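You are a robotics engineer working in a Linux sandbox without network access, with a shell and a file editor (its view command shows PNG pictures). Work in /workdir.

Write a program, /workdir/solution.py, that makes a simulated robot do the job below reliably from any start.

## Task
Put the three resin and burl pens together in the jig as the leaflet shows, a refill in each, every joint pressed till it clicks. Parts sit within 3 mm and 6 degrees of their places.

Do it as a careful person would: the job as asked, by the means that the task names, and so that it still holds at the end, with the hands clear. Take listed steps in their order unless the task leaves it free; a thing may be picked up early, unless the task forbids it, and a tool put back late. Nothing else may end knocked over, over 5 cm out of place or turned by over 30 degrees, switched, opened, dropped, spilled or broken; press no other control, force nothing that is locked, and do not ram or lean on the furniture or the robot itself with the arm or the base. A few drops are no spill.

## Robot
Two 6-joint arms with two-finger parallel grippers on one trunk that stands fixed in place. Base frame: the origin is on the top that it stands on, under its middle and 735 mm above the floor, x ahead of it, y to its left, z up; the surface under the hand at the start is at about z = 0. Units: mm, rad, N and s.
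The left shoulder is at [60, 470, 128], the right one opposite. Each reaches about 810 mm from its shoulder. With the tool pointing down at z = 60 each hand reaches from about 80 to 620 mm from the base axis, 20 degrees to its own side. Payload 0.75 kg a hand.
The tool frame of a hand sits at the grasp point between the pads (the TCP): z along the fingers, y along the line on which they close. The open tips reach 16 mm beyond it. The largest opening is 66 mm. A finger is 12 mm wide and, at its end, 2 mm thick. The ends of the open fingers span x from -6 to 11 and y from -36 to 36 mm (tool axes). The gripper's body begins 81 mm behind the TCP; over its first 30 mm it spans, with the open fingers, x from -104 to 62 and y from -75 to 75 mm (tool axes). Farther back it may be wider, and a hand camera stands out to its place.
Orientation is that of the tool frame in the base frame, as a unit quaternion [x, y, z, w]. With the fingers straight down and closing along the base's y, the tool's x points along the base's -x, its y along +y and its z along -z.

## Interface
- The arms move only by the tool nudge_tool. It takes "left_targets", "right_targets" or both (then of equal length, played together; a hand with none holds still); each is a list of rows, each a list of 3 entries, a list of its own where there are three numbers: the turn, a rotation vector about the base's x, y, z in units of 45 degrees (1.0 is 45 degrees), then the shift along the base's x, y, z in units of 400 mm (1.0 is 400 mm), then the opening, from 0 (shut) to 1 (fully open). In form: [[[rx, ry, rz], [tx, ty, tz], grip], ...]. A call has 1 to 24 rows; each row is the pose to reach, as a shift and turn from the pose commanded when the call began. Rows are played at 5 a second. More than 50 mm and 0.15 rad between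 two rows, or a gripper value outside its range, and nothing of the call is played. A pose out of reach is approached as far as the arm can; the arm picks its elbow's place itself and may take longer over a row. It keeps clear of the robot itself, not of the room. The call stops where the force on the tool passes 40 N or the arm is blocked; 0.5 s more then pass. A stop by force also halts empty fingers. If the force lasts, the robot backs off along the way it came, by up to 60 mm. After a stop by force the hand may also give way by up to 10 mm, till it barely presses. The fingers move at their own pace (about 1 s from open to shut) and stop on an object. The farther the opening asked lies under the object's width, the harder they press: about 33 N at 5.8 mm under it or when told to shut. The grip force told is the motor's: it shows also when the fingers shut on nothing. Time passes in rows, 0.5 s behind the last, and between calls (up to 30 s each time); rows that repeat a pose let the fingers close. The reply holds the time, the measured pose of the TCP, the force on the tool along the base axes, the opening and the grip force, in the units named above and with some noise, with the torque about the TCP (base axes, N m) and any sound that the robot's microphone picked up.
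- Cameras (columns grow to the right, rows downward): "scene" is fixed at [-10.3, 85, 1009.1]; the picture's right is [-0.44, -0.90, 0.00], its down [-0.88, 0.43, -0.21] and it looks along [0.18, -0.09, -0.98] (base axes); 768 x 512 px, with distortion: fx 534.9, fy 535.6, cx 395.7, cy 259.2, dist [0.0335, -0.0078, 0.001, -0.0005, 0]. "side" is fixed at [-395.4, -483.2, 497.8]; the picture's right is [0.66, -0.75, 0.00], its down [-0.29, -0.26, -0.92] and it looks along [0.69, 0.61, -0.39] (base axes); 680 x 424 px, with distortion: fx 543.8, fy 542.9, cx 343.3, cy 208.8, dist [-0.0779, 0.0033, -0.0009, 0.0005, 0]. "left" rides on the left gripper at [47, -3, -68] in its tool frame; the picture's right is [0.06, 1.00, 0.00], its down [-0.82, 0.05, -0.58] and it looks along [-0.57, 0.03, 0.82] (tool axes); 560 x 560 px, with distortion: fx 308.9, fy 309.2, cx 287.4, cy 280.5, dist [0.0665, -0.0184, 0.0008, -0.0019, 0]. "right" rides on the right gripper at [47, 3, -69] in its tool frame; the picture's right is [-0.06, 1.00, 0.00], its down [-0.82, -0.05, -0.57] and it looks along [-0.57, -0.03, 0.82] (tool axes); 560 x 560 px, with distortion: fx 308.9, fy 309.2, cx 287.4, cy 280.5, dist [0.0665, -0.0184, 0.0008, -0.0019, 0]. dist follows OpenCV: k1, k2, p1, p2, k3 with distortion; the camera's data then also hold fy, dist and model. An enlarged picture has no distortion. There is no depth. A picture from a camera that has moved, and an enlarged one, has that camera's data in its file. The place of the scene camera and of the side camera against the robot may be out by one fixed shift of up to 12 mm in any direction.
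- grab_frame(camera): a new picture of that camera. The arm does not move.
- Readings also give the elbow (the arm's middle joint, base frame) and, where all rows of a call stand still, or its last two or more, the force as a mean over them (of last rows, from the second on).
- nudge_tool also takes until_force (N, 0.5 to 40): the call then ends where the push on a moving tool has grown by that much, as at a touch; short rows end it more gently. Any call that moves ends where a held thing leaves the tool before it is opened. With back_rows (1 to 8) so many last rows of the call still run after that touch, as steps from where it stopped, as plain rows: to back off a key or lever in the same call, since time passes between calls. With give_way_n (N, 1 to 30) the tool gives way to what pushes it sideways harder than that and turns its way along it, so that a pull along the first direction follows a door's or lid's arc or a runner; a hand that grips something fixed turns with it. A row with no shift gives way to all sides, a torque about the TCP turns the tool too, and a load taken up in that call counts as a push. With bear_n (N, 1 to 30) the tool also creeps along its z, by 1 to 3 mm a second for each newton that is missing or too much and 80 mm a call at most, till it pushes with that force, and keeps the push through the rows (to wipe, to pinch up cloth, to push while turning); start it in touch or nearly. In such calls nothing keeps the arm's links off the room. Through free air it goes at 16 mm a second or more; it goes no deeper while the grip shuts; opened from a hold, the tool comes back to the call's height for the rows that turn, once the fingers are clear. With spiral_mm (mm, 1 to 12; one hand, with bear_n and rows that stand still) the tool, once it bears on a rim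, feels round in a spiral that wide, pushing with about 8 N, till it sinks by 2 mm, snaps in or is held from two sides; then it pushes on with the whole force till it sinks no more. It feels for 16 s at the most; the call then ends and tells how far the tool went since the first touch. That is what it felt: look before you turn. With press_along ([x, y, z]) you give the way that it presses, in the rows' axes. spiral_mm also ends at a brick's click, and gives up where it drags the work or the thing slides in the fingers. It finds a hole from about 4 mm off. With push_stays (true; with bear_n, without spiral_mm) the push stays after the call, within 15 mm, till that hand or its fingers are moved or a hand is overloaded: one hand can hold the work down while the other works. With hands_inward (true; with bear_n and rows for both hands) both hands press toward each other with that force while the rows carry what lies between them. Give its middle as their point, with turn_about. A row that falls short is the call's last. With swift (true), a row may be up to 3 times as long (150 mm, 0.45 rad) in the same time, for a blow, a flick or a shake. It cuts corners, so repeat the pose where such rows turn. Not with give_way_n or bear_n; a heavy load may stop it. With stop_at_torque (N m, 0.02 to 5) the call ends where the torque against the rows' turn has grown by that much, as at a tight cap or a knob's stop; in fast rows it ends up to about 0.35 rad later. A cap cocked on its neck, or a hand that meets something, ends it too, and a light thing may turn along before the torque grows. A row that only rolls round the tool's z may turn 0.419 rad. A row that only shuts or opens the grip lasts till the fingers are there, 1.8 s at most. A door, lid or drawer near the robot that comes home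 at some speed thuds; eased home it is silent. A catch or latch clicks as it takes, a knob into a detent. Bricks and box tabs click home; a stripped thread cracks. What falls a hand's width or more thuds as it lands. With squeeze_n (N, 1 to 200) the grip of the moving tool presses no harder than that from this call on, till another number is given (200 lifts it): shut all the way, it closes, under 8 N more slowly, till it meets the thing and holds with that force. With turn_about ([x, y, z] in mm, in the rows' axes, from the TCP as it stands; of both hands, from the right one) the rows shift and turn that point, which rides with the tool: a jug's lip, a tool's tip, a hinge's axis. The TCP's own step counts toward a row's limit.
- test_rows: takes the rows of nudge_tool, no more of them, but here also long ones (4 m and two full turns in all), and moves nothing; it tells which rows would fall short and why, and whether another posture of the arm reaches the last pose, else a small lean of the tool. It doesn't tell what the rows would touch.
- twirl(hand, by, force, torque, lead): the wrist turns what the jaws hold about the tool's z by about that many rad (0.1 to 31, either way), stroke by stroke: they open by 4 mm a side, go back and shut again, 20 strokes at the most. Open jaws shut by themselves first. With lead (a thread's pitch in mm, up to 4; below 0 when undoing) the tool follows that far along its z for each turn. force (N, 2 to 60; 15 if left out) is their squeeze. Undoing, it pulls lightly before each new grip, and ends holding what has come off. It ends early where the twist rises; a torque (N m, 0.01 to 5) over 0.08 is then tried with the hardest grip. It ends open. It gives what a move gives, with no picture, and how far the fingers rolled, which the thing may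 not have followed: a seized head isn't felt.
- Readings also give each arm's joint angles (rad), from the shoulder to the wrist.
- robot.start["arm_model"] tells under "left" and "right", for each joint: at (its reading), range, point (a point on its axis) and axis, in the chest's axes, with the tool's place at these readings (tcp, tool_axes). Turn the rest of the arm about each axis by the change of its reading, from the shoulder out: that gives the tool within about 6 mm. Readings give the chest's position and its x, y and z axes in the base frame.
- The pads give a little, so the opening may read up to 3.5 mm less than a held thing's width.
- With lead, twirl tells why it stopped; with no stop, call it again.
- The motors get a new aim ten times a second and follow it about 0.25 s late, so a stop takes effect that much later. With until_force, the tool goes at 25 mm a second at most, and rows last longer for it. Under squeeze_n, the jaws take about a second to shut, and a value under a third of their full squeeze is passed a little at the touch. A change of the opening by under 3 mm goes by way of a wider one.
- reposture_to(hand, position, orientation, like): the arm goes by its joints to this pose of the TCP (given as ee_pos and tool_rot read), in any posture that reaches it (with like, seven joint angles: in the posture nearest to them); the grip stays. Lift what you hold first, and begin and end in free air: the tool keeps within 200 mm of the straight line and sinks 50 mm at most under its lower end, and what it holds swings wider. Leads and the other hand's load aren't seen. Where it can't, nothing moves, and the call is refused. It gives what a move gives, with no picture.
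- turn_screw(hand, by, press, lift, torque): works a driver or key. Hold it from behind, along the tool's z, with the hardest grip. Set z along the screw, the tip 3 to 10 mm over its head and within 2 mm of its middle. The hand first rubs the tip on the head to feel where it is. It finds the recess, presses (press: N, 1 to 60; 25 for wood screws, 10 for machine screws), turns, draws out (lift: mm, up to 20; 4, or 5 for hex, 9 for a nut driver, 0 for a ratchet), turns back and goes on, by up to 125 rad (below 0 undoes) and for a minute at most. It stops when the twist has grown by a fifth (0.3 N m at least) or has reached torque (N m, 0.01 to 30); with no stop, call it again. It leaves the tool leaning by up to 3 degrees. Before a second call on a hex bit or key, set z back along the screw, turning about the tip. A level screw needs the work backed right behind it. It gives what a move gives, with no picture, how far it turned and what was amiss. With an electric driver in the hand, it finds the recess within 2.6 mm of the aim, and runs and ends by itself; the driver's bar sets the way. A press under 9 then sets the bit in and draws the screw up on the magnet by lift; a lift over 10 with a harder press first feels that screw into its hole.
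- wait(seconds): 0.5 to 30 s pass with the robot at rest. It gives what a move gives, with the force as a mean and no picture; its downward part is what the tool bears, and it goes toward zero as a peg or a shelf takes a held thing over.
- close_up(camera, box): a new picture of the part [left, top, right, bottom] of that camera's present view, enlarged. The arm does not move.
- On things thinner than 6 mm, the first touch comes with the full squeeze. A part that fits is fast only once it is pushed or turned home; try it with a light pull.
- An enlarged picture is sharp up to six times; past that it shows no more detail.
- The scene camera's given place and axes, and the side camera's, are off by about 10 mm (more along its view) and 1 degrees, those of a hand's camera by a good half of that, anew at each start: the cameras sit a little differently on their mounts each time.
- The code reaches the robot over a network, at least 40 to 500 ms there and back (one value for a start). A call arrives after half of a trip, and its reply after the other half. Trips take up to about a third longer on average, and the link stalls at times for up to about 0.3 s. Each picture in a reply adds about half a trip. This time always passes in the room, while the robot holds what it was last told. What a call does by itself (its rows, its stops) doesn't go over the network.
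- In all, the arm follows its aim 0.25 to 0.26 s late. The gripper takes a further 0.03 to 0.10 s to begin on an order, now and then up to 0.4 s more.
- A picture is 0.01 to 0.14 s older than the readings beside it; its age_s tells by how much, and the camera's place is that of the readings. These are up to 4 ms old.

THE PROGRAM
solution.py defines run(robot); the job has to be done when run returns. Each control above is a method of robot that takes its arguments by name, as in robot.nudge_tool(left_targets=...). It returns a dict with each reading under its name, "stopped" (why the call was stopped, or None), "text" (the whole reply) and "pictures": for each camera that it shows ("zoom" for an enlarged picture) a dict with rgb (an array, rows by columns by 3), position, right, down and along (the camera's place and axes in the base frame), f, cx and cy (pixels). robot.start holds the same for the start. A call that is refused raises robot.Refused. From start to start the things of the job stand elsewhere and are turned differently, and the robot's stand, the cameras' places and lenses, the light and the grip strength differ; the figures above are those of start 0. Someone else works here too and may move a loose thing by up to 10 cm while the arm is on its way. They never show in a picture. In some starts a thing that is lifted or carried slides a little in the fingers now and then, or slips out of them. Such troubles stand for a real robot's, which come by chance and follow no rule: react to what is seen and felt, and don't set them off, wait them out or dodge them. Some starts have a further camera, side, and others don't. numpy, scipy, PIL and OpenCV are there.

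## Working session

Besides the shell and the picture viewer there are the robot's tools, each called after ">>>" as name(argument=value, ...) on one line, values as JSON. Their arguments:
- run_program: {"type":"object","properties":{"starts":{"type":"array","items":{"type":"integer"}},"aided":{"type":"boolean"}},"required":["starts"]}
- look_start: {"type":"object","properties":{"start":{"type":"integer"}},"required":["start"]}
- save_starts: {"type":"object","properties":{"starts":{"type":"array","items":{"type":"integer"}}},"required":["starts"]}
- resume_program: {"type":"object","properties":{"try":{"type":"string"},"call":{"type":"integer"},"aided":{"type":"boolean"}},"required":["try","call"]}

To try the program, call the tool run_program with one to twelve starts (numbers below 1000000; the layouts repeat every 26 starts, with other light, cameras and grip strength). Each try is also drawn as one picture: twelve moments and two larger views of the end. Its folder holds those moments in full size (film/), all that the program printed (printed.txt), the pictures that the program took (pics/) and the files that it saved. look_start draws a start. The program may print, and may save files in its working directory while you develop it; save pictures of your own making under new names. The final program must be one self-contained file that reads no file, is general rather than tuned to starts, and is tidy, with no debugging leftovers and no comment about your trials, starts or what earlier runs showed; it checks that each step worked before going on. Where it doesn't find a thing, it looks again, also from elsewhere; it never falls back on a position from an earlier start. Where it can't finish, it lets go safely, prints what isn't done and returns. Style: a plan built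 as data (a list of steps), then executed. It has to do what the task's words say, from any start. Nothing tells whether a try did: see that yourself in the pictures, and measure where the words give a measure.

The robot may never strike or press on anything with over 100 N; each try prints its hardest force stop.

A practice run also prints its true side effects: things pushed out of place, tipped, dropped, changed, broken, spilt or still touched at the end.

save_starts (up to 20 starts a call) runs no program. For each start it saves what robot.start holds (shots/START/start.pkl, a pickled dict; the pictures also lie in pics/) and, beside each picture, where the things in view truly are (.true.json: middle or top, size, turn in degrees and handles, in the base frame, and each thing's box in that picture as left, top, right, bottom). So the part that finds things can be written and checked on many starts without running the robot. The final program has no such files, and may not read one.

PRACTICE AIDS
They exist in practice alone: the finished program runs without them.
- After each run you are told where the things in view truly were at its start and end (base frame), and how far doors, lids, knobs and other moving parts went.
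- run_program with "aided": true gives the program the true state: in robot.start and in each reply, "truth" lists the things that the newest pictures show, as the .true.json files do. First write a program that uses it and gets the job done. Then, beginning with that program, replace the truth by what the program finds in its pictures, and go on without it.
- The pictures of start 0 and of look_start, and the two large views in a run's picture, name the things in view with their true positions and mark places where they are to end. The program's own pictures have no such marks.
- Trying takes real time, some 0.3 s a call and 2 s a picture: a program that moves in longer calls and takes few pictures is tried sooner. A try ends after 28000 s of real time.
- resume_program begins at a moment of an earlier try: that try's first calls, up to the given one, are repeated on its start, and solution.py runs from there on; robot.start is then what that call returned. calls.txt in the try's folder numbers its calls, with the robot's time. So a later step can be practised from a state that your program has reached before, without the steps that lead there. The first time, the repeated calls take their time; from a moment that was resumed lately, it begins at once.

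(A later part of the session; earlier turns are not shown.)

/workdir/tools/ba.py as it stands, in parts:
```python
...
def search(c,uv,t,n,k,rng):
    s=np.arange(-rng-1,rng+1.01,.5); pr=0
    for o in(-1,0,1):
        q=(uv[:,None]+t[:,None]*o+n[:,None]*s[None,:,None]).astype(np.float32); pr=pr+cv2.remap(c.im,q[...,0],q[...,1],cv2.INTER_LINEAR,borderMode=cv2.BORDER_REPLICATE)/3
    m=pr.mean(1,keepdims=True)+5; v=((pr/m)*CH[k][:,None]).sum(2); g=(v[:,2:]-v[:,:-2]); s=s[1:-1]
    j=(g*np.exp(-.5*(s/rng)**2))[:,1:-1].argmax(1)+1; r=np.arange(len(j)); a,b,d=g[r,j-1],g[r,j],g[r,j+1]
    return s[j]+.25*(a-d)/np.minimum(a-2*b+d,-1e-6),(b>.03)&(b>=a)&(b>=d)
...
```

```bash
cd /workdir && cat src/j_bench.py src/h_sight.py
```

```text
# ------------------------------------------------------------------------------------ the bench

PENS = {"teal": "gold", "red": "silver", "purple": "black"}   # resin and metal, as in the leaflet
NO_LOAD = np.zeros((0, 3))
# Lines of sight in the tool's axes: between open fingers, before their tips, and past a load.
BETWEEN, BEFORE, ASIDE = (-0.5, 0.0, 1.0), (-0.24, 0.0, 1.0), (-0.16, 0.3, 1.0)


class Bench:
    """What is known of the things on the bench, and the looking that keeps it true."""

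    def __init__(self, robot):
        self.robot = robot
        self.arms = [Arm(robot, side) for side in ("left", "right")]
        self.parked = []
        self.jig = pose()
        self.leaflet = None
        self.stations = {}      # the y of each pen's hole in the jig
        self.parts = [Part(kind, colour) for kind in (LONG, SHORT) for colour in PENS]
        self.clicks = dict.fromkeys(PENS, 0)
        self.active = self.arms[0]
        self.held = None        # the part in a hand
        self.holder = None      # that hand's arm
        self.hold = None        # the part's pose in the tool's frame

    def placed(self, but=()):
        return [part for part in self.parts
                if part.pose is not None and part is not self.held and part not in but]

    def part(self, kind, pen):
        colour = pen if kind.resin or kind is REFILL else PENS[pen]
        return next(part for part in self.parts if part.kind is kind and part.colour == colour)

    def upright(self, kind, pen):
        """Where a part belongs, with its pen standing straight."""
        return self.jig @ pose((HOLE_X, self.stations[pen], kind.seat))

    def pen(self, pen):
        """The parts that are in a pen so far, from the lowest on."""
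        return [part for part in (self.part(kind, pen) for kind in (NIB, LONG, BAND, REFILL, SHORT, CAP))
                if part.fitted]

    def clicks_in(self, pen, joints):
        """How many of a pen's joints are fast, counting for it what was heard since the last call."""
        for arm in self.arms:
            self.clicks[pen] = min(joints, self.clicks[pen] + arm.clicks)
            arm.clicks = 0
        return self.clicks[pen]

    def pen_at(self, point):
        """The parts of the pen that stands at a point."""
        return [part for part in self.placed() if part.fitted and np.linalg.norm((part.middle - point)[:2]) < 25]

    # Moving about

    def obstacles(self, but=()):
        blocks = [block((-900, -1500, -50), (900, 1500, 0))]
        blocks += [block(low, high) for low, high, _ in (BOARD, *RACKS)]
        blocks += [block(low, high, self.jig) for low, high, _ in JIG]
        blocks += [column(pose((x, y, 0)), radius, top) for x, y, radius, top in PEGS + POSTS]
        for part in self.placed(but):
            blocks.append(column(part.pose, part.kind.shape.radius, part.kind.shape.length))
            if part.kind.shape.clip:
                blocks.append(block(*part.kind.shape.clip[:2], part.pose))
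        for side in (1, -1):
            edge = max([CLUTTER_FROM] + [side * part.middle[1] + 25 for part in self.placed()])
            blocks.append(block((-130, side * (edge + 200) - 200, 0), (400, side * (edge + 200) + 200, CLUTTER_TOP)))
        if self.leaflet is None:
            blocks.append(block((0, -400, -150), (305, 400, 0), leaflet_pose(160, 0, 0)))
        else:
            blocks.append(block((0, -210, -150), (305, 210, 0), self.leaflet))
        stand = self.arms[0].calibration.origin()
        blocks += [column(stand, 56, 90), column(stand, 24, 700)]
        for arm in self.arms:
            foot = arm.calibration.origin() @ pose((*arm.linkage.shoulder[:2], 0))
            blocks += [column(foot, 105, 22), column(foot, 68, 150)]
        return Obstacles(blocks)

    def load(self, arm):
        if arm is not self.holder:
            return NO_LOAD
        return carry(self.hold, self.held.kind.shape.hull[::3])

    def travel(self, arm, tool):
        """Take an arm to a pose, with the other one out of the way."""
        for other in self.arms:
            if other is not arm:
                self.park(other)
        goal = arm.angles(tool)
        if goal is None:
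            raise Trouble(f"out of the {arm.side} arm's reach")
        self.active, self.parked = arm, [other for other in self.parked if other is not arm]
        arm.follow(route(arm, goal, self.obstacles(), self.load(arm)))

    def park(self, arm):
        if arm not in self.parked:
            goal = PARKED * (1 if arm.side == "left" else -1, 1, 1, 1, 1, 1)
            arm.follow(route(arm, goal, self.obstacles(), self.load(arm)))
            self.parked.append(arm)

    def vantage(self, point, distance, heading, arms, sight=BETWEEN, tilt=0):
        """An arm and a pose from which its camera sees a point, about along a heading."""
        obstacles, options = self.obstacles(), []
        for arm in arms:
            for swing in (0, 15, -15, 30, -30, 50, -50, 75, -75):
                for more in (0, 12, -12, 24, -24, 36):
                    for side in (1, -1):
                        tool = hand_pose((0, 0, 0), heading + swing, tilt + more)
                        seen = arm.calibration.mount()[:3, 3] + distance * unit(np.multiply(sight, (1, side, 1)))
                        tool = shifted(tool, point - carry(tool, seen))
                        q = arm.angles(tool)
                        if q is not None and arm.linkage.slack(q) > 0.1:
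                            options.append((abs(swing) + 1.5 * abs(more) + 10 * (arm in self.parked), arm, tool, q))
        for _, arm, tool, q in sorted(options, key=lambda option: option[0]):
            if obstacles.gaps(arm, q, arm.opening, self.load(arm)).min() > 15:
                return arm, tool
        raise Trouble("no place to look from")

    def view(self, point, distance, heading, arms, **options):
        """Go and look at a point.  Returns the arm and its picture."""
        arm, tool = self.vantage(np.asarray(point, float), distance, heading, arms, **options)
        self.travel(arm, tool)
        return arm, arm.look()

    # Looking

    def screen(self, picture, point, but=()):
        """Hide in the picture the known parts that are nearer to its camera than a point."""
        eye = picture.pose[:3, 3]
        surfaces = [part.surface() for part in self.placed(but)]
        if self.held and self.held not in but:
            surfaces.append(carry(self.holder.tool @ self.hold, self.held.kind.shape.hull))
        for surface in surfaces:
            ahead = surface[carry(inverse(picture.pose), surface)[:, 2] > 12]
            if len(ahead) > 3 and np.linalg.norm(surface.mean(0) - eye) < np.linalg.norm(point - eye):
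                picture.hide(picture.project(ahead), picture.focal[0] / 300)

    def find_bench(self):
        """Tell the arms roughly where the board is: by a fixed camera, else by their own."""
        def pictures():
            yield from (Picture(self.robot.start["pictures"][name]) for name in ("scene", "side")
                        if name in self.robot.start["pictures"])
            for arm in self.arms:
                arm.line(shifted(arm.tool, (-130, 0, 90)), 20)
            yield Picture(self.robot.grab_frame(camera="scene")["pictures"]["scene"])
            yield from (arm.picture() for arm in self.arms)

        for picture in pictures():
            board = find_board(picture)
            if board is not None:
                for arm in self.arms:
                    arm.calibration.base = inverse(board)
                return
        raise Trouble("the board is not in sight")

    def find_jig(self, picture, wander=2.0):
        """Measure the jig again, if the picture shows it; the pens go with it."""
        yaws = np.arange(-3, 3.1) * 5 if wander > 10 else [0]
        match = locate(picture, jig_outline, self.jig, spread((0.15, 0.15, wander / 2), (wander, wander, 0.5)),
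                       [rolled(self.jig, yaw) for yaw in yaws], worth=50)
        note("fit", picture, "jig", match.pose, match, np.degrees(match.pose[1, 0]).round(1))  # DEV
        if match.share < 0.45 or match.found < (60 if wander > 10 else 25):
            return False
        change = level(match.pose) @ inverse(self.jig)
        self.jig = level(match.pose)
        for part in self.parts:
            if part.fitted:
                part.pose = change @ part.pose
        return True

    def measure(self, part, picture, wander, least=0.4):
        """Measure a resting part again.  Tells whether at least this share of its outline shows there."""
        def trust(frame, wander):
            twist = 4 if kind is CAP else 0.1
            if part.fitted and kind is REFILL:
                return spread((0.2, 0.2, twist), (0.4, 0.4, 2 * wander))
            if part.fitted:
                return spread((1.2 * wander, 1.2 * wander, twist), (0.8, 0.8, 0.4 * wander),
                              (0, 0, HOLE_FLOOR - kind.seat))
            if part.racked and kind is REFILL:
                return spread((wander, wander, twist), (0.4, 0.4, 0.3), (0, 0, kind.rack[3] / 2))
            if part.racked:
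                return spread((1.5, 1.5, twist), (wander, wander, 0.5))
            return rest_trust(kind, frame, wander)

        def likely(frame):
            return kind is not REFILL or is_blue(picture, frame)

        kind, pen = part.kind, self.pen_at(part.middle) if part.fitted else []
        floor = kind.sunk if part.fitted else kind.rack[3] if part.racked else -99.0
        self.screen(picture, part.middle, [part, *pen])
        match = match_part(picture, kind, floor, part.pose, trust, wander, likely=likely)
        note("fit", picture, str(part), match.pose, match, "moved", carry(match.pose, (0, 0, kind.shape.length)) - carry(part.pose, (0, 0, kind.shape.length)))  # DEV
        if match.share < least or match.found < 15 or not likely(match.pose):
            return False
        part.pose = match.pose
        for other in pen if kind is not REFILL else ():
            other.pose = advanced(match.pose, other.pose[2, 3] - match.pose[2, 3])
        return True

    def confirm(self, part, arm, wander, least=0.4):
        """Look closely at a part that is to be taken; it counts as missing if it is not there."""
        before = part.middle
        picture = arm.close_up(part.surface())
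        there = self.measure(part, picture, wander, least)
        if there and part.kind.resin and np.linalg.norm(part.middle - before) > 6:
            there = resin_overlap(picture, resin_mask(picture, part.colour), part.kind, part.pose) > 0.3
        if not there:
            part.lose()
            raise Trouble("it is not where it was")

    def measure_hold(self, picture, slip, floor=-99.0):
        """Measure how the held part sits in the fingers, if it may have slid by so many millimetres."""
        def trust(frame, slip):
            hold = inverse(tool) @ frame
            axes = frame_along((0, 0, 0), UP, np.cross(hold[1, :3], UP))[:3, :3]
            return spread((0.7, 2.5 * slip, 3 * slip if kind is CAP else 0.1), (0.6 * slip, 0.4, slip),
                          carry(inverse(hold), PINCH), axes)

        kind, tool = self.held.kind, self.holder.tool
        self.screen(picture, carry(tool, PINCH), [self.held, *self.pen_at(carry(tool, PINCH))])
        swung = [tool @ pose(PINCH, turn((0, angle, 0))) @ pose(UP * slid - PINCH) @ self.hold
                 for angle in np.radians(np.arange(-24, 25, 3)) for slid in (-4, 0, 4)]
        match = match_part(picture, kind, floor, tool @ self.hold, trust, slip, swung)
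        change = step_between(self.hold, inverse(tool) @ match.pose)  # DEV
        note("fit", picture, "held " + str(self.held), match.pose, match, "change", np.degrees(change[:3]), change[3:])  # DEV
        if match.share < 0.4 or match.found < (7 if kind is REFILL else 15):
            return False
        self.hold = inverse(tool) @ match.pose
        return True


# ------------------------------------------------------------------------------------ recognising

# A colour's chroma (u, v) lies where a * u + b * v + c is positive for each of its rows.
RESINS = {"teal": ((-1, -0.46, -0.07), (-1, 0, 0.03), (-0.35, -1, 0.08), (0, 1, 0.33)),
          "red": ((1, 0.5, -0.13), (1, 0, -0.15), (0.25, -1, 0.02), (0, 1, 0.42)),
          "purple": ((0.5, 1, -0.11), (1, -0.1, -0.01), (-0.6, 1, 0.05)),
          "blue": ((-1, 0, 0.05), (-1, 1, -0.2), (0, 1, -0.12))}
WORK_AREA = ((-215.0, -440.0), (260.0, 440.0))


def tint(rgb, colour):
    """Positive where pixels have a resin's colour."""
    rows = np.array(RESINS[colour], np.float32)
    return (chroma(rgb) @ rows[:, :2].T + rows[:, 2]).min(-1)


def resin_mask(picture, colour):
    soft = cv2.GaussianBlur(picture.smooth, (0, 0), 0.5 + picture.focal[0] / 1000)
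    mask = (tint(soft, colour) > 0) & (soft.max(-1) > 35) & (picture.hidden == 0)
    return cv2.morphologyEx(mask.astype(np.uint8), cv2.MORPH_CLOSE, np.ones((3, 3)))


def odd_mask(picture):
    """Where small things stand out from what lies round them."""
    background = cv2.medianBlur(np.clip(picture.smooth, 0, 255).astype(np.uint8), 45)
    change = np.linalg.norm(np.log((picture.smooth + 10) / (background + 10.0)), axis=-1)
    mask = cv2.morphologyEx((change > 0.22).astype(np.uint8), cv2.MORPH_CLOSE, np.ones((3, 3)))
    return mask & (1 - cv2.dilate(picture.hidden, np.ones((9, 9))))


def blobs(mask, least):
    """Middle pixels of the mask's patches, the largest first."""
    _, _, stats, middles = cv2.connectedComponentsWithStats(mask)
    areas = stats[1:, cv2.CC_STAT_AREA]
    return [middles[1 + i] for i in np.argsort(-areas) if areas[i] >= least]


def colour_of(picture, points):
    """The middling colour of those points that the picture shows, or None if it shows few."""
    pixels = picture.project(points)
    shown = picture.shows(pixels)
    return np.median(picture.sample(pixels[shown]), axis=0) if shown.mean() > 0.8 else None


def is_blue(picture, frame):
    """Whether the end of a refill at this pose shows its blue."""
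    toward = unit(carry(inverse(frame), picture.pose[:3, 3]) * (1, 1, 0))
    colours = [colour_of(picture, carry(frame, 0.4 * REFILL.shape.surface(95, 95) * (1, 1, 0) + spot))
               for spot in (1.8 * toward + 92.5 * UP, 97 * UP - 0.5 * toward)]
    return all(colour is not None and chroma(colour)[0] < 0.06 and chroma(colour) @ (-1, 1) > least
               for colour, least in zip(colours, (0.07, 0.2)))


def fills_bore(picture, refill, band):
    """Whether the band's dark bore is hidden by the refill's bright shaft."""
    bore = colour_of(picture, carry(band, BAND.shape.surface(BAND.shape.length) * (0.3, 0.3, 1)))
    shaft = colour_of(picture, carry(refill, REFILL.shape.surface(20, 30) * (0.5, 0.5, 1)))
    return bore is None or shaft is None or bore.mean() > 0.5 * shaft.mean()


def clip_twist(picture, frame):
    """By how many degrees a cap is clearly turned against a pose; 0 if it is not.

    The clip is a plain strip between two edges, with lines across its top.
    """
    def changes(line, along):
        """How much the colour changes along a line, for each twist and for copies of the line."""
        points = np.asarray(line) + np.asarray(along)[:, None]
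        pixels = picture.project(np.array([carry(rolled(frame, twist), points) for twist in twists]))
        steps = np.diff(np.log(picture.sample(pixels) + 10), axis=2)
        return np.ma.array(np.abs(steps).mean(-1).sum(-1), mask=~picture.shows(pixels).all(-1))

    def across(start, end):
        return changes(np.linspace((face, start, 0), (face, end, 0), 6), UP * np.arange(foot + 1, top - 1, 2)[:, None])

    def ridges(*offsets):
        return changes(ridge, np.outer(offsets, (0, 1, 0))).filled(0)

    (face, _, foot), (_, half, top), _ = CAP.shape.clip
    eye = carry(inverse(frame), picture.pose[:3, 3])
    twists = np.arange(-70, 71, 2) + math.degrees(math.atan2(-eye[1], -eye[0]))
    ridge = np.vstack([np.linspace((face, 0, top - 1.1), (face, 0, top), 8), np.linspace((face, 0, top), (-8, 0, top), 18)])
    lines = ridges(-1.4, -0.5, 0.5, 1.4).min(1) - 0.5 * ridges(-3.2, 3.2).mean(1)
    plain = np.minimum(across(-1.4, 1.4), 0.4).mean(1).filled(0.2)
    left, right = (np.minimum(across(side - 0.5, side + 0.5), 0.3).mean(1).filled(0) for side in (-half, half))
    score = 0.4 * np.minimum(lines, 1.5) - 2 * plain + 2 * np.minimum(left, right) + (left + right) / 2
    score = cv2.GaussianBlur(score[None], (0, 0), 1.0)[0]
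    best = twists[score.argmax()]
    note("clip", round(best), round(score.max(), 2), round(score[np.abs(twists) < 5].max(initial=0), 2))  # DEV
    return best if abs(best) > 6 and score.max() > score[np.abs(twists) < 5].max(initial=0.2) + 0.35 else 0.0


def match_part(picture, kind, floor, guess, trust_for, wander, far_starts=(), likely=lambda frame: True):
    """Fit a part that may have wandered so many millimetres, or farther if that fits clearly better.

    What lies below the height `floor` of the part is hidden.
    """
    def outline(eye):
        return kind.shape.outline(eye, floor)

    def fitted(twist):
        frame, starts = rolled(guess, twist), [rolled(start, twist) for start in far_starts]
        near = locate(picture, outline, frame, trust_for(frame, wander), likely=likely)
        if near.share > 0.8 and likely(near.pose):
            return near
        far = locate(picture, outline, frame, trust_for(frame, 3 + wander), starts, tries=5, likely=likely)
        better = far.found > near.found + 6 and far.share > near.share + 0.15
        return far if better or not likely(near.pose) else near

    match = fitted(0)
    twist = clip_twist(picture, match.pose) if kind is CAP else 0
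    return fitted(twist + math.degrees(step_between(guess, match.pose)[2])) if twist else match


def grounds(point, slack=7.0):
    """The heights on which a thing may rest at a place, the lowest first."""
    heights = [0.0]
    for low, high, _ in (BOARD, *RACKS, *JIG):
        outside = np.maximum(np.subtract(low, point), np.subtract(point, high))[:2].max()
        if outside < slack:
            heights = (heights if outside > -slack else []) + [high[2]]
    return heights


def lying_pose(shape, middle, heading):
    """A part on its side, its x pointing up."""
    axis = turn(UP * math.radians(heading))[:, 0]
    return advanced(frame_along(middle, axis, UP), -shape.length / 2)


def rest_trust(kind, frame, wander):
    """How well a resting part's pose is known, if it may have wandered so many millimetres."""
    if lean(frame) < 45:
        return spread((0.4, 0.4, 0.1), (wander, wander, 0.7))
    return spread((4 * wander, 2, 10 if kind is CAP else 0.1), (0.7, wander, wander), UP * kind.shape.length / 2,
                  frame_along((0, 0, 0), UP, frame[2, :3])[:3, :3])


def resin_overlap(picture, mask, kind, frame):
    """Share of the resin in the picture and of the resin of a barrel at this pose that coincide."""
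    shape = kind.shape
    expected = picture.patch(picture.project(carry(frame, shape.surface(*kind.resin))))
    burl = (kind.resin[1], shape.length) if kind.resin[0] == 0 else (0, kind.resin[0])
    toward = carry(inverse(frame), picture.pose[:3, 3])[2] - np.mean(kind.resin)
    if toward * (np.mean(burl) - np.mean(kind.resin)) > 0:
        expected &= 1 - picture.patch(picture.project(carry(frame, shape.surface(*burl))))
    expected = (expected > 0) & (picture.hidden == 0)
    _, labels = cv2.connectedComponents(mask)
    seen = np.isin(labels, labels[expected]) & (mask > 0)
    return (seen & expected).sum() / max((seen | expected).sum(), 1)


def recognise(picture, pixel, kind, colour):
    """How well (0 to 1) a part of this kind explains what shows round a pixel, and its pose."""
    shape, guesses = Shape(kind.shape.profile, kind.shape.bores, kind.shape.lines, kind.shape.clip), []
    marked = np.mean(kind.resin or (BLUE_END if kind is REFILL else (0, shape.length)))
    for ground in [0.0] + [high[2] for _, high, _ in (BOARD, *RACKS, *JIG)]:
        upright, flat = (picture.on_level(pixel, ground + height)[0] for height in (marked, shape.radius))
        if kind not in (CAP, REFILL) and ground in grounds(upright, 12):
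            guesses.append(pose((*upright[:2], ground)))
        if ground in grounds(flat, 12):
            guesses += [rolled(advanced(lying_pose(shape, flat, heading), shape.length / 2 - marked), roll)
                        for heading in range(0, 360, 5 if kind is REFILL else 10)
                        for roll in ((-60, 60, 180) if kind is CAP else (0,))]
    mask = resin_mask(picture, colour) if kind.resin else None

    def overlap(frame):
        if kind is REFILL:
            return float(is_blue(picture, frame))
        return resin_overlap(picture, mask, kind, frame) if kind.resin else 1.0

    slid = []
    for guess in guesses:
        trust = rest_trust(kind, guess, 4) + spread(0.1, 1e3)
        score, start = slide(picture, shape.outline, inverse(picture.pose) @ guess, trust)[0]
        slid.append((score + 0.2 * (lean(guess) < 45), picture.pose @ start))
    slid.sort(key=lambda scored: -scored[0])
    best = (0.0, None)
    for _, start in sorted(slid[:8], key=lambda scored: -scored[0] * overlap(scored[1]))[:3]:
        match = locate(picture, shape.outline, start, rest_trust(kind, start, 1.5), tries=1)
        if match.expected > 30 and min(abs(match.pose[2, 3] - ground - shape.radius * (lean(start) > 45))
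                                       for ground in grounds(Part(kind, colour, match.pose).middle)) < 5:
            best = max(best, (match.share * min(1, overlap(match.pose) / 0.8), match.pose),
                       key=lambda scored: scored[0])
    return best


def leaflet_pose(x, y, yaw):
    return pose((x, y, 0), turn(UP * math.radians(yaw)) @ turn([0, -math.radians(LEAFLET_SLOPE), 0]))


def find_leaflet(picture):
    """The best match of the leaflet, found by the wooden patch in its plan of the jig."""
    usual, patch = leaflet_pose(190, 0, 0), np.mean(LEAFLET_PLAN[:2], axis=0)
    up, across = np.meshgrid(np.arange(-60.0, 180, 3), np.arange(-480.0, 480, 3), indexing="ij")
    pixels = picture.project(carry(usual, np.stack([up, across, 0 * up], -1)))
    warmth = np.clip(chroma(picture.sample(pixels)) @ (1, -1), 0, 0.6) * picture.shows(pixels)
    score = 1.8 * cv2.blur(warmth, (46, 14)) - 1.8 * cv2.blur(warmth, (58, 26))
    trust = spread((0.2, 0.2, 3), (10, 10, 0.7), patch, usual[:3, :3].T)
    guesses = []
    for _, i, j in peaks(score, 3, 12):
        for frame in (leaflet_pose(0, 0, yaw) for yaw in range(-20, 21, 5)):
            middle = carry(frame, patch)
            guesses.append(shifted(frame, picture.on_level(pixels[i, j], middle[2])[0] - middle))
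    return max((locate(picture, leaflet_outline, guess, trust, worth=50, tries=1) for guess in guesses),
               key=lambda match: match.found)
```

```bash
cd /workdir && cat src/k_plan.py src/f_shapes.py && cat tools/dev.py
```

```text
# ------------------------------------------------------------------------------------ choosing grips

HOVER = 28.0     # how far the tool stands back for its last look at a part
RELEASE = 12.0   # how much wider than a part the fingers open to let it go
SPARE_PLACES = [(x, y) for x in (65, 100) for y in (-80, 0, 80)] + [(x, y) for x in (-35, 35) for y in (-150, 150)]


@dataclass
class Grip:
    cost: float
    arm: Arm
    hold: np.ndarray   # the part's pose in the tool's frame
    roll: float        # about the part's axis, as it rests
    opening: float


def hold_at(pinch, tilt):
    """A part held at a height, the tool tilted against its axis with the camera toward its lower end."""
    return pose(PINCH) @ inverse(hand_pose(UP * pinch, 0, tilt))


def finger_reach(hold):
    """The lowest height of a held part to which the fingertips reach."""
    return carry(inverse(hold), [(x, 0, TIP_Z) for x in TIP_X])[:, 2].min()


def tool_for(frame, hold, roll):
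    return rolled(frame, roll) @ inverse(hold)


def rise(part):
    """How far a part is lifted straight up before it travels."""
    return 14 + (0 if not part.racked else 26 if part.kind is CAP else part.kind.rack[3])


def strain(arm, tools, opening, obstacles):
    """How awkward these poses are for an arm; infinite where it can't take them or would touch."""
    costs = []
    for tool in tools:
        q = arm.angles(tool)
        if q is None or arm.linkage.slack(q) < 0.04:
            return math.inf
        gaps = obstacles.gaps(arm, q, opening)
        if gaps.min() < 0.3:
            return math.inf
        costs.append(5 * max(0, 0.3 - arm.linkage.slack(q)) + 4 * max(0, 0.85 - q[2])
                     + (np.maximum(1 - gaps / 9, 0) ** 2 + 2 * np.maximum(1 - gaps / 3, 0) ** 2).sum())
    return max(costs)


def blindness(arm, tool, point, obstacles):
    """How much is in the way between the hand's camera and a point."""
    eye = carry(tool, arm.calibration.mount()[:3, 3])
    sight = np.linspace(eye, point + 25 * unit(eye - point), 12)
    return 2.5 * max(0, 1 - obstacles.distances(sight).min() / 10)


def sees_below(arm, hold):
    """Whether the hand's camera sees the mouth under a part in this hold."""
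    return arm.lens.shows(arm.lens.pixels(carry(inverse(arm.calibration.mount()) @ hold, -22 * UP)), 12)


def best_grip(arm, part, hold, obstacles, limit=math.inf):
    """The easiest way to take a resting part in a given hold, if there is one below a limit of cost."""
    if part.lying:
        across = carry(inverse(part.pose), part.pose[:3, 3] + UP * (-1 if hold[2, 0] > 0 else 1))
        rolls = [math.degrees(math.atan2(across[1], across[0]))]
    else:
        rolls = [0] if part.kind is CAP else range(-180, 180, 15)
    grips = []
    for roll in rolls:
        tool = tool_for(part.pose, hold, roll)
        tools = [tool, advanced(tool, -HOVER), shifted(tool, UP * rise(part))]
        for room, cost in ((13, 0), (7, 0.8)):
            opening = 2 * part.kind.shape.radius + room
            cost += max(strain(arm, tools, opening, obstacles), strain(arm, tools[:1], opening - room, obstacles))
            if cost < limit:
                cost += (0.15 * abs(arm.angles(tool)[5]) + part.staleness(tool)
                         + blindness(arm, tools[1], carry(tool, PINCH), obstacles))
                grips.append(Grip(cost, arm, hold, roll, opening))
    return next((grip for grip in sorted(grips, key=lambda grip: grip.cost)
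                 if grip.cost < limit and not arm.fouls(tool_for(part.pose, hold, grip.roll))),
                Grip(math.inf, arm, hold, 0, 0))


def best_roll(arm, part, seat, hold, obstacles):
    """(cost, roll) of the easiest way to put a held part into its seat."""
    kind, options = part.kind, []
    mouth = carry(seat, UP * kind.entry)
    for roll in sorted(range(-180, 180, 10), key=abs):
        if kind is CAP and options and min(options)[0] < math.inf:
            break   # a cap that goes in askew has to be turned afterwards
        tool = tool_for(seat, hold, roll)
        tools = [shifted(tool, UP * (kind.entry + 12)), tool, advanced(tool, -HOVER)]
        if kind is REFILL:
            tools[1:] = [shifted(tool, UP * (kind.entry - 24))]
        cost = strain(arm, tools, 2 * kind.shape.radius + RELEASE, obstacles)
        if cost < math.inf:
            outward = unit((tool[:3, 3] - carry(arm.calibration.origin(), arm.linkage.shoulder)) * (1, 1, 0))
            cost += (0.8 * (tool[:3, 1] @ outward) ** 2 + 0.3 * max(0, tool[:3, 0] @ outward)
                     + blindness(arm, shifted(tools[0], -8 * UP), mouth, obstacles) + part.staleness(tool)
                     + (3 + abs(roll) / 30 if kind is CAP and roll else 0))
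        options.append((cost, roll))
    return min(options)


class Planner:
    """Chooses the arm and the hold by which a part gets into its pen."""

    def __init__(self, bench, part, pen):
        self.bench, self.part, self.kind = bench, part, part.kind
        self.seat = bench.upright(part.kind, pen)
        self.round_seat = bench.obstacles(but=[part, *bench.pen(pen)])
        self.round_part = self.round_seat if part.fitted else bench.obstacles(but=[part])
        self.seat_costs = {}

    def direct(self, part):
        """The best grip by which the part, resting so, can go straight into its seat, or None."""
        best = Grip(math.inf, None, None, 0, 0)
        for (rank, pinch), tilt, twist, arm in product(
                enumerate(self.kind.pinches), (52, 60, 68, 75) if part.lying else (0, 12, 24, 36, 48, 60),
                (0, -13, 13, -26, 26) if self.kind is CAP else (0,), self.bench.arms):
            cost = 0.4 * rank + tilt / 25 + abs(twist) / 60 + 0.1 * (arm in self.bench.parked)
            pinch += max(0, self.kind.shoulder + 2.7 - finger_reach(hold_at(pinch, tilt)))
            hold, key = rolled(hold_at(pinch, tilt), -twist), (pinch, tilt, twist, arm.side)
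            if cost >= best.cost or not sees_below(arm, hold):
                continue
            if key not in self.seat_costs:
                self.seat_costs[key] = best_roll(arm, self.part, self.seat, hold, self.round_seat)[0]
            cost += 0 if part.fitted and self.kind is not CAP else self.seat_costs[key]
            if cost < best.cost:
                grip = best_grip(arm, part, hold, self.round_part, best.cost - cost)
                grip.cost += cost
                grip.what = (pinch, tilt, twist)  # DEV
                best = min(best, grip, key=lambda option: option.cost)
        return best if best.cost < math.inf else None

    def relay(self):
        """A grip, and the tool's pose for putting the part down where it can be taken better."""
        part, shape = self.part, self.kind.shape
        tilts = [side * tilt for side in (1, -1) for tilt in (90, 105, 75, 120, 60)] if part.lying else (0, 24, 48)
        grips = [best_grip(arm, part, hold_at(pinch, tilt), self.round_part)
                 for pinch, tilt, arm in product(self.kind.pinches, tilts, self.bench.arms)]
        options = [(grip.cost + rest.cost, grip, rest) for grip in sorted(grips, key=lambda grip: grip.cost)[:4]
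                   if grip.cost < math.inf for rest in self.rests(grip.arm, grip.hold, part.lying)]
        return min(options, key=lambda option: option[0])[1:] if options else (None, None)

    def spare_place(self, arm, hold):
        """The tool's pose that brings a part in this hold down on a free spot of the board."""
        options, surface = [], self.kind.shape.surface()
        for (x, y), heading, tilt in product(SPARE_PLACES, range(-90, 91, 30), (-30, -15, 0, 15, 30, 45)):
            tool = hand_pose((0, 0, 0), heading, tilt)
            points = carry(tool @ hold, surface)
            shift = (x, y, BOARD_TOP + 2) - np.r_[points.mean(0)[:2], points[:, 2].min()]
            if np.sort(self.round_part.distances(points + shift).min(1))[1] > 15:
                cost = strain(arm, [shifted(tool, shift)], 2 * self.kind.shape.radius + RELEASE, self.round_part)
                options.append((cost + 3 * abs((tool @ hold)[2, 2]), shifted(tool, shift)))
        cost, tool = min(options, key=lambda option: option[0], default=(math.inf, None))
        if cost == math.inf:
            raise Trouble("there is no place to put it down")
        return tool

    def rests(self, arm, hold, lying):
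        """Free places where a part in this hold can be put down, and taken again for its seat."""
        shape = self.kind.shape
        for x, y in product((-160, 75, 105), range(-300, 301, 60)):
            ground = grounds((x, y, 0))[0]
            frames = ([lying_pose(shape, (x, y, ground + shape.radius), heading) for heading in range(0, 360, 30)]
                      if lying else [pose((x, y, ground))])
            for frame in frames:
                resting = Part(self.kind, self.part.colour, frame)
                if np.sort(self.round_part.distances(resting.surface()).min(1))[2] < 22:
                    continue
                put = best_grip(arm, resting, hold, self.round_part)
                again = self.direct(resting) if put.cost < 3 else None
                if again:
                    yield Rest(put.cost + again.cost, frame, put.roll)


@dataclass
class Rest:
    cost: float
    frame: np.ndarray
    roll: float


# ------------------------------------------------------------------------------------ the parts

class Shape:
    """A turned part: (height, radius) from its lower end to its upper, the bores of its ends, the
    heights of lines round it, the block of a clip, and the heights between which it mirrors."""

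    def __init__(self, profile, bores=(0.0, 0.0), lines=(), clip=None, mirrors=(0, 0)):
        self.profile, self.bores, self.lines, self.clip = np.array(profile, float), bores, lines, clip
        self.mirrors = mirrors
        self.length, self.radius = self.profile[-1, 0], self.profile[:, 1].max()

    def radius_at(self, heights):
        return np.interp(heights, *self.profile.T, left=0, right=0)

    def covers(self, points, eye):
        """Which points the part hides from the eye; both are given in the part's frame."""
        steps = np.r_[0.5, 1, 2, 3:40:1.5, 40:160:4]
        path = points[:, None] + unit(eye - points)[:, None] * steps[:, None]
        return (np.hypot(path[..., 0], path[..., 1]) < self.radius_at(path[..., 2]) - 0.25).any(1)

    def surface(self, low=-99.0, high=999.0):
        """Points on the part's surface between two heights."""
        heights = np.linspace(max(low, 0), min(high, self.length), 9)
        angles = np.linspace(0, 2 * math.pi, 12, endpoint=False)
        return np.array([(radius * math.cos(angle), radius * math.sin(angle), height)
                         for height, radius in zip(heights, self.radius_at(heights)) for angle in angles])

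    @property
    def hull(self):
        """Points on the whole part, with its clip."""
        return np.vstack([self.surface(), *(product(*zip(*self.clip[:2])) if self.clip else ())])

    def outline(self, eye, floor=-99.0):
        """The edges that show from the eye, where all below a height is hidden."""
        gap = min(1.5, self.radius / 4)
        ring = np.vstack([(0, 0), self.profile, (self.length, 0)])
        run = np.diff(ring, axis=0)
        normals = unit(np.column_stack([run[:, 0], -run[:, 1]]))
        far, bearing = math.hypot(eye[0], eye[1]) + 1e-6, math.atan2(eye[1], eye[0])
        pieces = []

        def add(angles, z, r, along, keep, contrast=PAINTED):
            c, s, zero = np.cos(angles), np.sin(angles), np.zeros_like(angles)
            tangents = np.column_stack([along[0] * c - along[1] * s, along[0] * s + along[1] * c,
                                        along[2] + zero])
            points = np.column_stack([r * c, r * s, z + zero])
            pieces.append((points[keep], tangents[keep], np.tile(contrast, (keep.sum(), 1))))

        for (z, r), (dz, dr) in zip(ring, run):
            cosine = (r + dr / dz * (eye[2] - z)) / far if dz > 1.2 else 2.0
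            if abs(cosine) < 0.98:
                shares = np.arange(0.5, max(1, round(dz / gap))) / max(1, round(dz / gap))
                for side in (1, -1):
                    add(np.full(len(shares), bearing + side * math.acos(cosine)), z + dz * shares,
                        r + dr * shares, side * unit(np.array([dr, 0, dz])), shares > 0)
        for (z, r), below, above in zip(self.profile, normals, normals[1:]):
            corner = below[0] * above[1] - below[1] * above[0]
            if corner > 0.15 and r > 0.5:
                angles = np.linspace(0, 2 * math.pi, round(6 * r / gap) + 6, endpoint=False)
                facing = [n[0] * (far * np.cos(angles - bearing) - r) + n[1] * (eye[2] - z) > 0
                          for n in (below, above)]
                crease = corner > 0.5 and r > 3
                add(angles, z, r, (0, 1, 0), facing[0] | facing[1] if crease else facing[0] != facing[1])
        for z in self.lines:
            angles = bearing + np.linspace(-1.1, 1.1, 9)
            add(angles, z, self.radius_at(z), (0, 1, 0), far * np.cos(angles - bearing) > self.radius)
        for z, bore, side in ((0.0, self.bores[0], -1), (self.length, self.bores[1], 1)):
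            if bore and side * (eye[2] - z) > 0.15 * far:
                angles = np.linspace(0, 2 * math.pi, 24, endpoint=False)
                add(angles, z, bore, (0, side, 0), angles >= 0, DARKER)
        if self.clip:
            clip = Blocks([self.clip], gap=gap)(eye)
            pieces.append((clip.points, clip.tangents, 0 * clip.contrast))
        points, tangents, contrast = (np.vstack(column) for column in zip(*pieces))
        shown = (~self.covers(points, eye) & ~behind([self.clip] if self.clip else [], points, eye)
                 & ((points[:, 2] <= self.mirrors[0]) | (points[:, 2] >= self.mirrors[1]))
                 & ((points[:, 2] > floor) | (np.hypot(*points[:, :2].T) > self.radius + 1)))
        return Outline(points[shown], tangents[shown], contrast[shown])


@dataclass(frozen=True)
class Kind:
    name: str
    shape: Shape
    seat: float           # height of its lower end in the finished pen
    entry: float          # how far above its seat it meets the pen
    tight: float          # how far above its seat the pressing begins; 0 if it is just set in
    pinches: tuple        # heights at which it may be held, the best first
    shoulder: float = 0   # what lies below this height ends up inside the pen
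    resin: tuple = None   # the heights between which it is resin
    rack: tuple = None    # x, sign of y, and z of its places on the board, and how deep it sits there

    @property
    def sunk(self):
        """The height below which it is hidden in its pen."""
        return -99.0 if self.resin else self.shoulder or self.entry


NIB = Kind("nib", Shape([(0, 1.9), (12, 6.0), (16, 6.45), (28.2, 6.6), (28.21, 7.0), (34, 7.0),
                         (34.01, 4.2), (40.5, 4.2), (42, 3.6)], (0, 3.0)),
           HOLE_FLOOR, 24, 0, (32.5,), rack=(-RACK_X, 1, 20.0, 21.2))
LONG = Kind("long barrel", Shape([(0, 6.95), (14, 7.58), (28, 7.98), (43, 8.05), (58, 7.77)], (4.5, 4.5)),
            62, 8, 8, (42, 34, 51, 24, 14), resin=(0, 43))
BAND = Kind("band", Shape([(0, 3.6), (1.5, 4.2), (8, 4.2), (8.01, 7.8), (9.5, 8.3), (18.5, 8.3), (20, 7.8),
                           (20.01, 4.2), (32.5, 4.2), (34, 3.6)], (3.0, 3.0), (11.9, 12.85, 15.9, 16.85)),
            112, 8, 8, (15.5, 18), 8, rack=(RACK_X, 1, 21.0, 8.0))
BLUE_END = (90, 98)
REFILL = Kind("refill", Shape([(0, 0.5), (3.5, 1.2), (5.3, 2.6), (90, 2.6), (97.1, 2.6), (98, 1.9)],
                              lines=(90,), mirrors=(9, 90)),
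              62, 84, 0, (70, 50, 40), rack=(RACK_X, -1, 22.0, 30.0))
SHORT = Kind("short barrel", Shape([(0, 7.8), (14, 8.08), (28, 7.8), (42, 7.0)], (4.5, 4.5)),
             132, 28, 14, (27, 35, 18, 10), resin=(10, 42))
CAP = Kind("clip cap", Shape([(0, 3.6), (1.5, 4.2), (8, 4.2), (8.01, 7.2), (16.7, 7.2), (20.1, 6.0), (22, 0.1)],
                             clip=((-10.65, -2.2, -23), (-9.5, 2.2, 12.7), PAINTED)),
           166, 31, 8, (14.5,), 8, rack=(-RACK_X, -1, 47.3, 8.0))


@dataclass(eq=False)
class Part:
    kind: Kind
    colour: str
    pose: np.ndarray = None    # z along its axis, from its lower end; None while it is missing
    last: np.ndarray = None    # the pose in which it rested before it went missing
    lost_at: np.ndarray = None
    racked: bool = False
    fitted: bool = False
    tried: tuple = ()          # poses of the tool with which it has been worked on

    def __str__(self):
        return f"{self.colour} {self.kind.name}"

    @property
    def lying(self):
        return lean(self.pose) > 45

    @property
    def middle(self):
        return carry(self.pose, (0, 0, self.kind.shape.length / 2))

    def surface(self):
        return carry(self.pose, self.kind.shape.hull)

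    def lose(self, point=None):
        self.lost_at = self.middle if point is None else point
        self.last, self.pose, self.fitted = self.pose, None, False

    def staleness(self, tool):
        """How often the tool has been in about this pose for it."""
        steps = [step_between(before, tool) for before in self.tried]
        return sum(np.linalg.norm(step[:3]) < 0.3 and np.linalg.norm(step[3:]) < 20 for step in steps)




# ---- development hooks
import pickle, time
np.set_printoptions(suppress=True, linewidth=250, precision=1)
LOG = []
CALLS = [0]
def extra(r): return [x for x in r['text'].split('\n') if not x.startswith(('time','left_','right_','chest','left joints','right joints'))]
def note(kind, *a):
    if kind == 'play':
        arm, r, batch = a
        LOG.append(dict(kind='move', hand=arm.side, call=CALLS[0], cmd=batch[-1], q=arm.q, text=r['text'], width=arm.width, tool=arm.tool))
        if extra(r) or r['stopped']: print('   ! call', CALLS[0], extra(r), r['stopped'])
    elif kind == 'picture':
        arm, p, box = a
        p.entry = dict(kind='pic', hand=arm.side, call=CALLS[0], q=arm.q, pose=p.pose, told=p.told, tool=arm.tool, width=arm.width, box=box, mount=arm.calibration.mount(), fits=[], balance=arm.balance); LOG.append(p.entry)
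    elif kind == 'look':
        arm, p, m, e = a
        p.entry.update(balance=arm.balance, pose=p.pose, tool=arm.tool, mount=arm.calibration.mount())
        print(f'   look {CALLS[0]} {arm.side} {m.found}/{m.expected}', np.round(np.degrees(e[:3]), 1), np.round(e[3:], 1))
    elif kind == 'fit':
        p, name, T, m = a[:4]
        if hasattr(p, 'entry'): p.entry['fits'].append((name, T))
        print(f'   fit {CALLS[0]} {name} {m.found}/{m.expected}', T[:3, 3], 'axis', np.degrees(T[:2, 2]), *a[4:])
    elif kind == 'learn':
        LOG.append(dict(kind='learn', hand=a[0].side, call=CALLS[0], q=a[0].q, direction=a[1], trailed=a[2], moved=a[3], predicted=a[4], start=a[5]))
    elif kind == 'settle':
        print('   settle', CALLS[0], a[0])
    elif kind == 'checkpoint':
        checkpoint(*a)
    else:
        print('  ', kind, *a)
def freeze(o, seen):
    if isinstance(o, Counted): return ('@robot',)
    if isinstance(o, Kind): return ('@kind', o.name)
    if type(o).__name__ in globals() and isinstance(globals()[type(o).__name__], type) and hasattr(o, '__dict__') and not isinstance(o, np.ndarray):
        if id(o) in seen: return ('@ref', id(o))
        seen.add(id(o))
        return ('@obj', type(o).__name__, id(o), {k: freeze(v, seen) for k, v in o.__dict__.items() if k != 'survey' and not (isinstance(o, Picture) and k in ('rgb', 'smooth', 'hidden', 'entry', 'edge_maps'))})
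    if isinstance(o, dict): return {k: freeze(v, seen) for k, v in o.items()}
    if isinstance(o, list): return [freeze(v, seen) for v in o]
    if isinstance(o, tuple): return ('@tuple', [freeze(v, seen) for v in o])
    return o
def thaw(o, robot, made):
    if isinstance(o, tuple):
        if o[0] == '@robot': return robot
        if o[0] == '@kind': return next(k for k in (NIB, LONG, BAND, REFILL, SHORT, CAP) if k.name == o[1])
        if o[0] == '@ref': return made[o[1]]
        if o[0] == '@tuple': return tuple(thaw(v, robot, made) for v in o[1])
        x = made[o[2]] = object.__new__(globals()[o[1]]); x.__dict__.update({k: thaw(v, robot, made) for k, v in o[3].items()}); return x
    if isinstance(o, dict): return {k: thaw(v, robot, made) for k, v in o.items()}
    if isinstance(o, list): return [thaw(v, robot, made) for v in o]
    return o
def checkpoint(bench, tag=''):
    pickle.dump(freeze(bench, set()), open(f'state_{CALLS[0]:04d}.pkl', 'wb')); print('== checkpoint', CALLS[0], tag, 'cpu', round(time.process_time()))
class Counted:
    def __init__(s, robot): s.robot = robot; s.start = robot.start; s.Refused = robot.Refused
    def __getattr__(s, name):
        def call(**kw):
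            CALLS[0] += 1
            return getattr(s.robot, name)(**kw)
        return call
_run = run
if 'STATE' in globals():
    def _run(robot):
        global Bench
        bench = upgrade(thaw(STATE, robot, {})); Survey.run = lambda self: None
        if 'prepare' in globals(): prepare(bench)
        made = Bench
        def once(robot):
            globals()['Bench'] = made; return bench
        Bench = once
        _plain(robot)
_plain = run
def run(robot):
    import sys, traceback, io
    out, sys.stdout = sys.stdout, open('out.txt', 'w')
    try: _run(Counted(robot))
    except Exception: traceback.print_exc(file=sys.stdout)
    finally:
        sys.stdout.close(); sys.stdout = out; pickle.dump(LOG, open('log.pkl', 'wb'))
        lines = open('out.txt').read().splitlines()
        print('\n'.join([l for l in lines if not l.startswith((' ', '=='))][-12:]))

def upgrade(bench):
    if not hasattr(bench, 'clicks'):
        bench.clicks = {pen: sum(p.kind.tight > 0 for p in bench.pen(pen)) for pen in PENS}
        for arm in bench.arms: arm.clicks = 0
        bench.active = bench.holder or next((a for a in bench.arms if a not in bench.parked), bench.arms[0])
        for p in bench.parts: p.last = None
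    return bench
_upgrade = upgrade
def upgrade(bench):
    for p in bench.parts:
        if 'lost_at' not in p.__dict__: p.lost_at = None if p.last is None else p.last[:3, 3]
    for arm in bench.arms: arm.lens.hidden = np.zeros((560, 560), np.uint8)
    return _upgrade(bench)
```

```bash
cd /workdir && python3 - <<'E'
import re,glob,numpy as np
rows=[]
for f in sorted(glob.glob('runs/04[5-9]_start*/out.txt')):
    prev=''
    for l in open(f):
        m=re.search(r'fit (\d+) held (.*?) (\d+)/(\d+) .*change \[(.*?)\] \[(.*?)\]',l)
        if m:
            a=np.array(m.group(5).split(),float); t=np.array(m.group(6).split(),float)
            rows.append((f[5:17],m.group(1),m.group(2),m.group(3),m.group(4),a,t))
print(len(rows))
big=[r for r in rows if abs(r[6][2])>3.5 or abs(r[5][1])>8]
print(len(big))
for r in big[:70]: print(*r)
E
sed -n 1,121p src/a_geometry.py
```

```text
1191
0
"""Assemble the three pens in the jig, as the leaflet shows.

All places are in the board's frame (mm): x away from the robot, y to its left, z up from the
table.  Every picture is matched against a model of the board, which tells where its camera truly
is and keeps each arm calibrated.  Parts are measured in the same way, as turned shapes.
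"""
import math
import re
from dataclasses import dataclass
from itertools import permutations, product

import cv2
import numpy as np
from scipy.spatial.transform import Rotation

# ------------------------------------------------------------------------------------ geometry

UP = np.array([0.0, 0.0, 1.0])


def turn(vector):
    return cv2.Rodrigues(np.asarray(vector, float))[0]


def turn_vector(matrix):
    return Rotation.from_matrix(matrix).as_rotvec()


def unit(vectors):
    return vectors / (np.linalg.norm(vectors, axis=-1, keepdims=True) + 1e-12)


def pose(position=(0.0, 0.0, 0.0), rotation=None):
    matrix = np.eye(4)
    matrix[:3, 3] = position
    if rotation is not None:
        matrix[:3, :3] = rotation
    return matrix


def inverse(frame):
    return pose(-frame[:3, :3].T @ frame[:3, 3], frame[:3, :3].T)


def carry(frame, points):
    return np.asarray(points, float) @ frame[:3, :3].T + frame[:3, 3]


def stepped(frame, step):
    """The frame after a step (turn, shift) given in its own axes."""
    return frame @ pose(step[3:], turn(step[:3]))


def step_between(start, end):
    relative = inverse(start) @ end
    return np.r_[turn_vector(relative[:3, :3]), relative[:3, 3]]


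def shifted(frame, shift):
    return pose(shift) @ frame


def blend(start, end, share):
    return stepped(start, step_between(start, end) * share)


def lean(frame):
    """Angle of the frame's z against the vertical, in degrees."""
    return math.degrees(math.acos(np.clip(frame[2, 2], -1, 1)))


def level(frame):
    """The frame put flat on the table."""
    return pose((*frame[:2, 3], 0), turn([0, 0, math.atan2(frame[1, 0], frame[0, 0])]))


def frame_along(position, axis, heading=(1.0, 0.0, 0.0)):
    """A frame with z along the axis and x as near to the heading as it can be."""
    z = unit(np.asarray(axis, float))
    y = np.cross(z, heading)
    y = unit(y if np.linalg.norm(y) > 1e-3 else np.cross(z, [0.3, 0.5, 0.8]))
    return pose(position, np.column_stack([np.cross(y, z), y, z]))


def hand_pose(position, heading, tilt=0.0):
    """The tool pointing down, its camera behind it as seen along the heading (degrees).

    A tilt swings the fingers forward along the heading, so that the camera comes down.
    """
    rotation = turn([0, 0, math.radians(heading)]) @ turn([0, -math.radians(tilt), 0])
    return pose(position, rotation @ np.diag([-1.0, 1.0, -1.0]))


def rolled(frame, degrees):
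    """The frame turned about its own z."""
    return frame @ pose(rotation=turn(UP * math.radians(degrees)))


def advanced(frame, distance):
    """The frame moved along its own z."""
    return frame @ pose(UP * distance)


def heading_of(tool):
    """The way (degrees) that the hand's camera looks, as seen from above."""
    ahead = tool[:3, :3] @ (-1, 0, 0.6)
    return math.degrees(math.atan2(ahead[1], ahead[0]))


def spread(turn_deg, shift_mm, pivot=(0.0, 0.0, 0.0), axes=np.eye(3)):
    """Information matrix of a pose known to these standard deviations.

    They hold for turns about the pivot, and along the axes; both are given in the pose's own frame.
    """
    sigma = np.r_[np.radians(np.broadcast_to(turn_deg, 3)), np.broadcast_to(shift_mm, 3)]
    at_pivot = np.eye(6)
    at_pivot[3:, :3] = np.cross(np.eye(3), pivot).T
    scaled = np.kron(np.eye(2), axes.T) @ at_pivot / sigma[:, None]
    return scaled.T @ scaled
```

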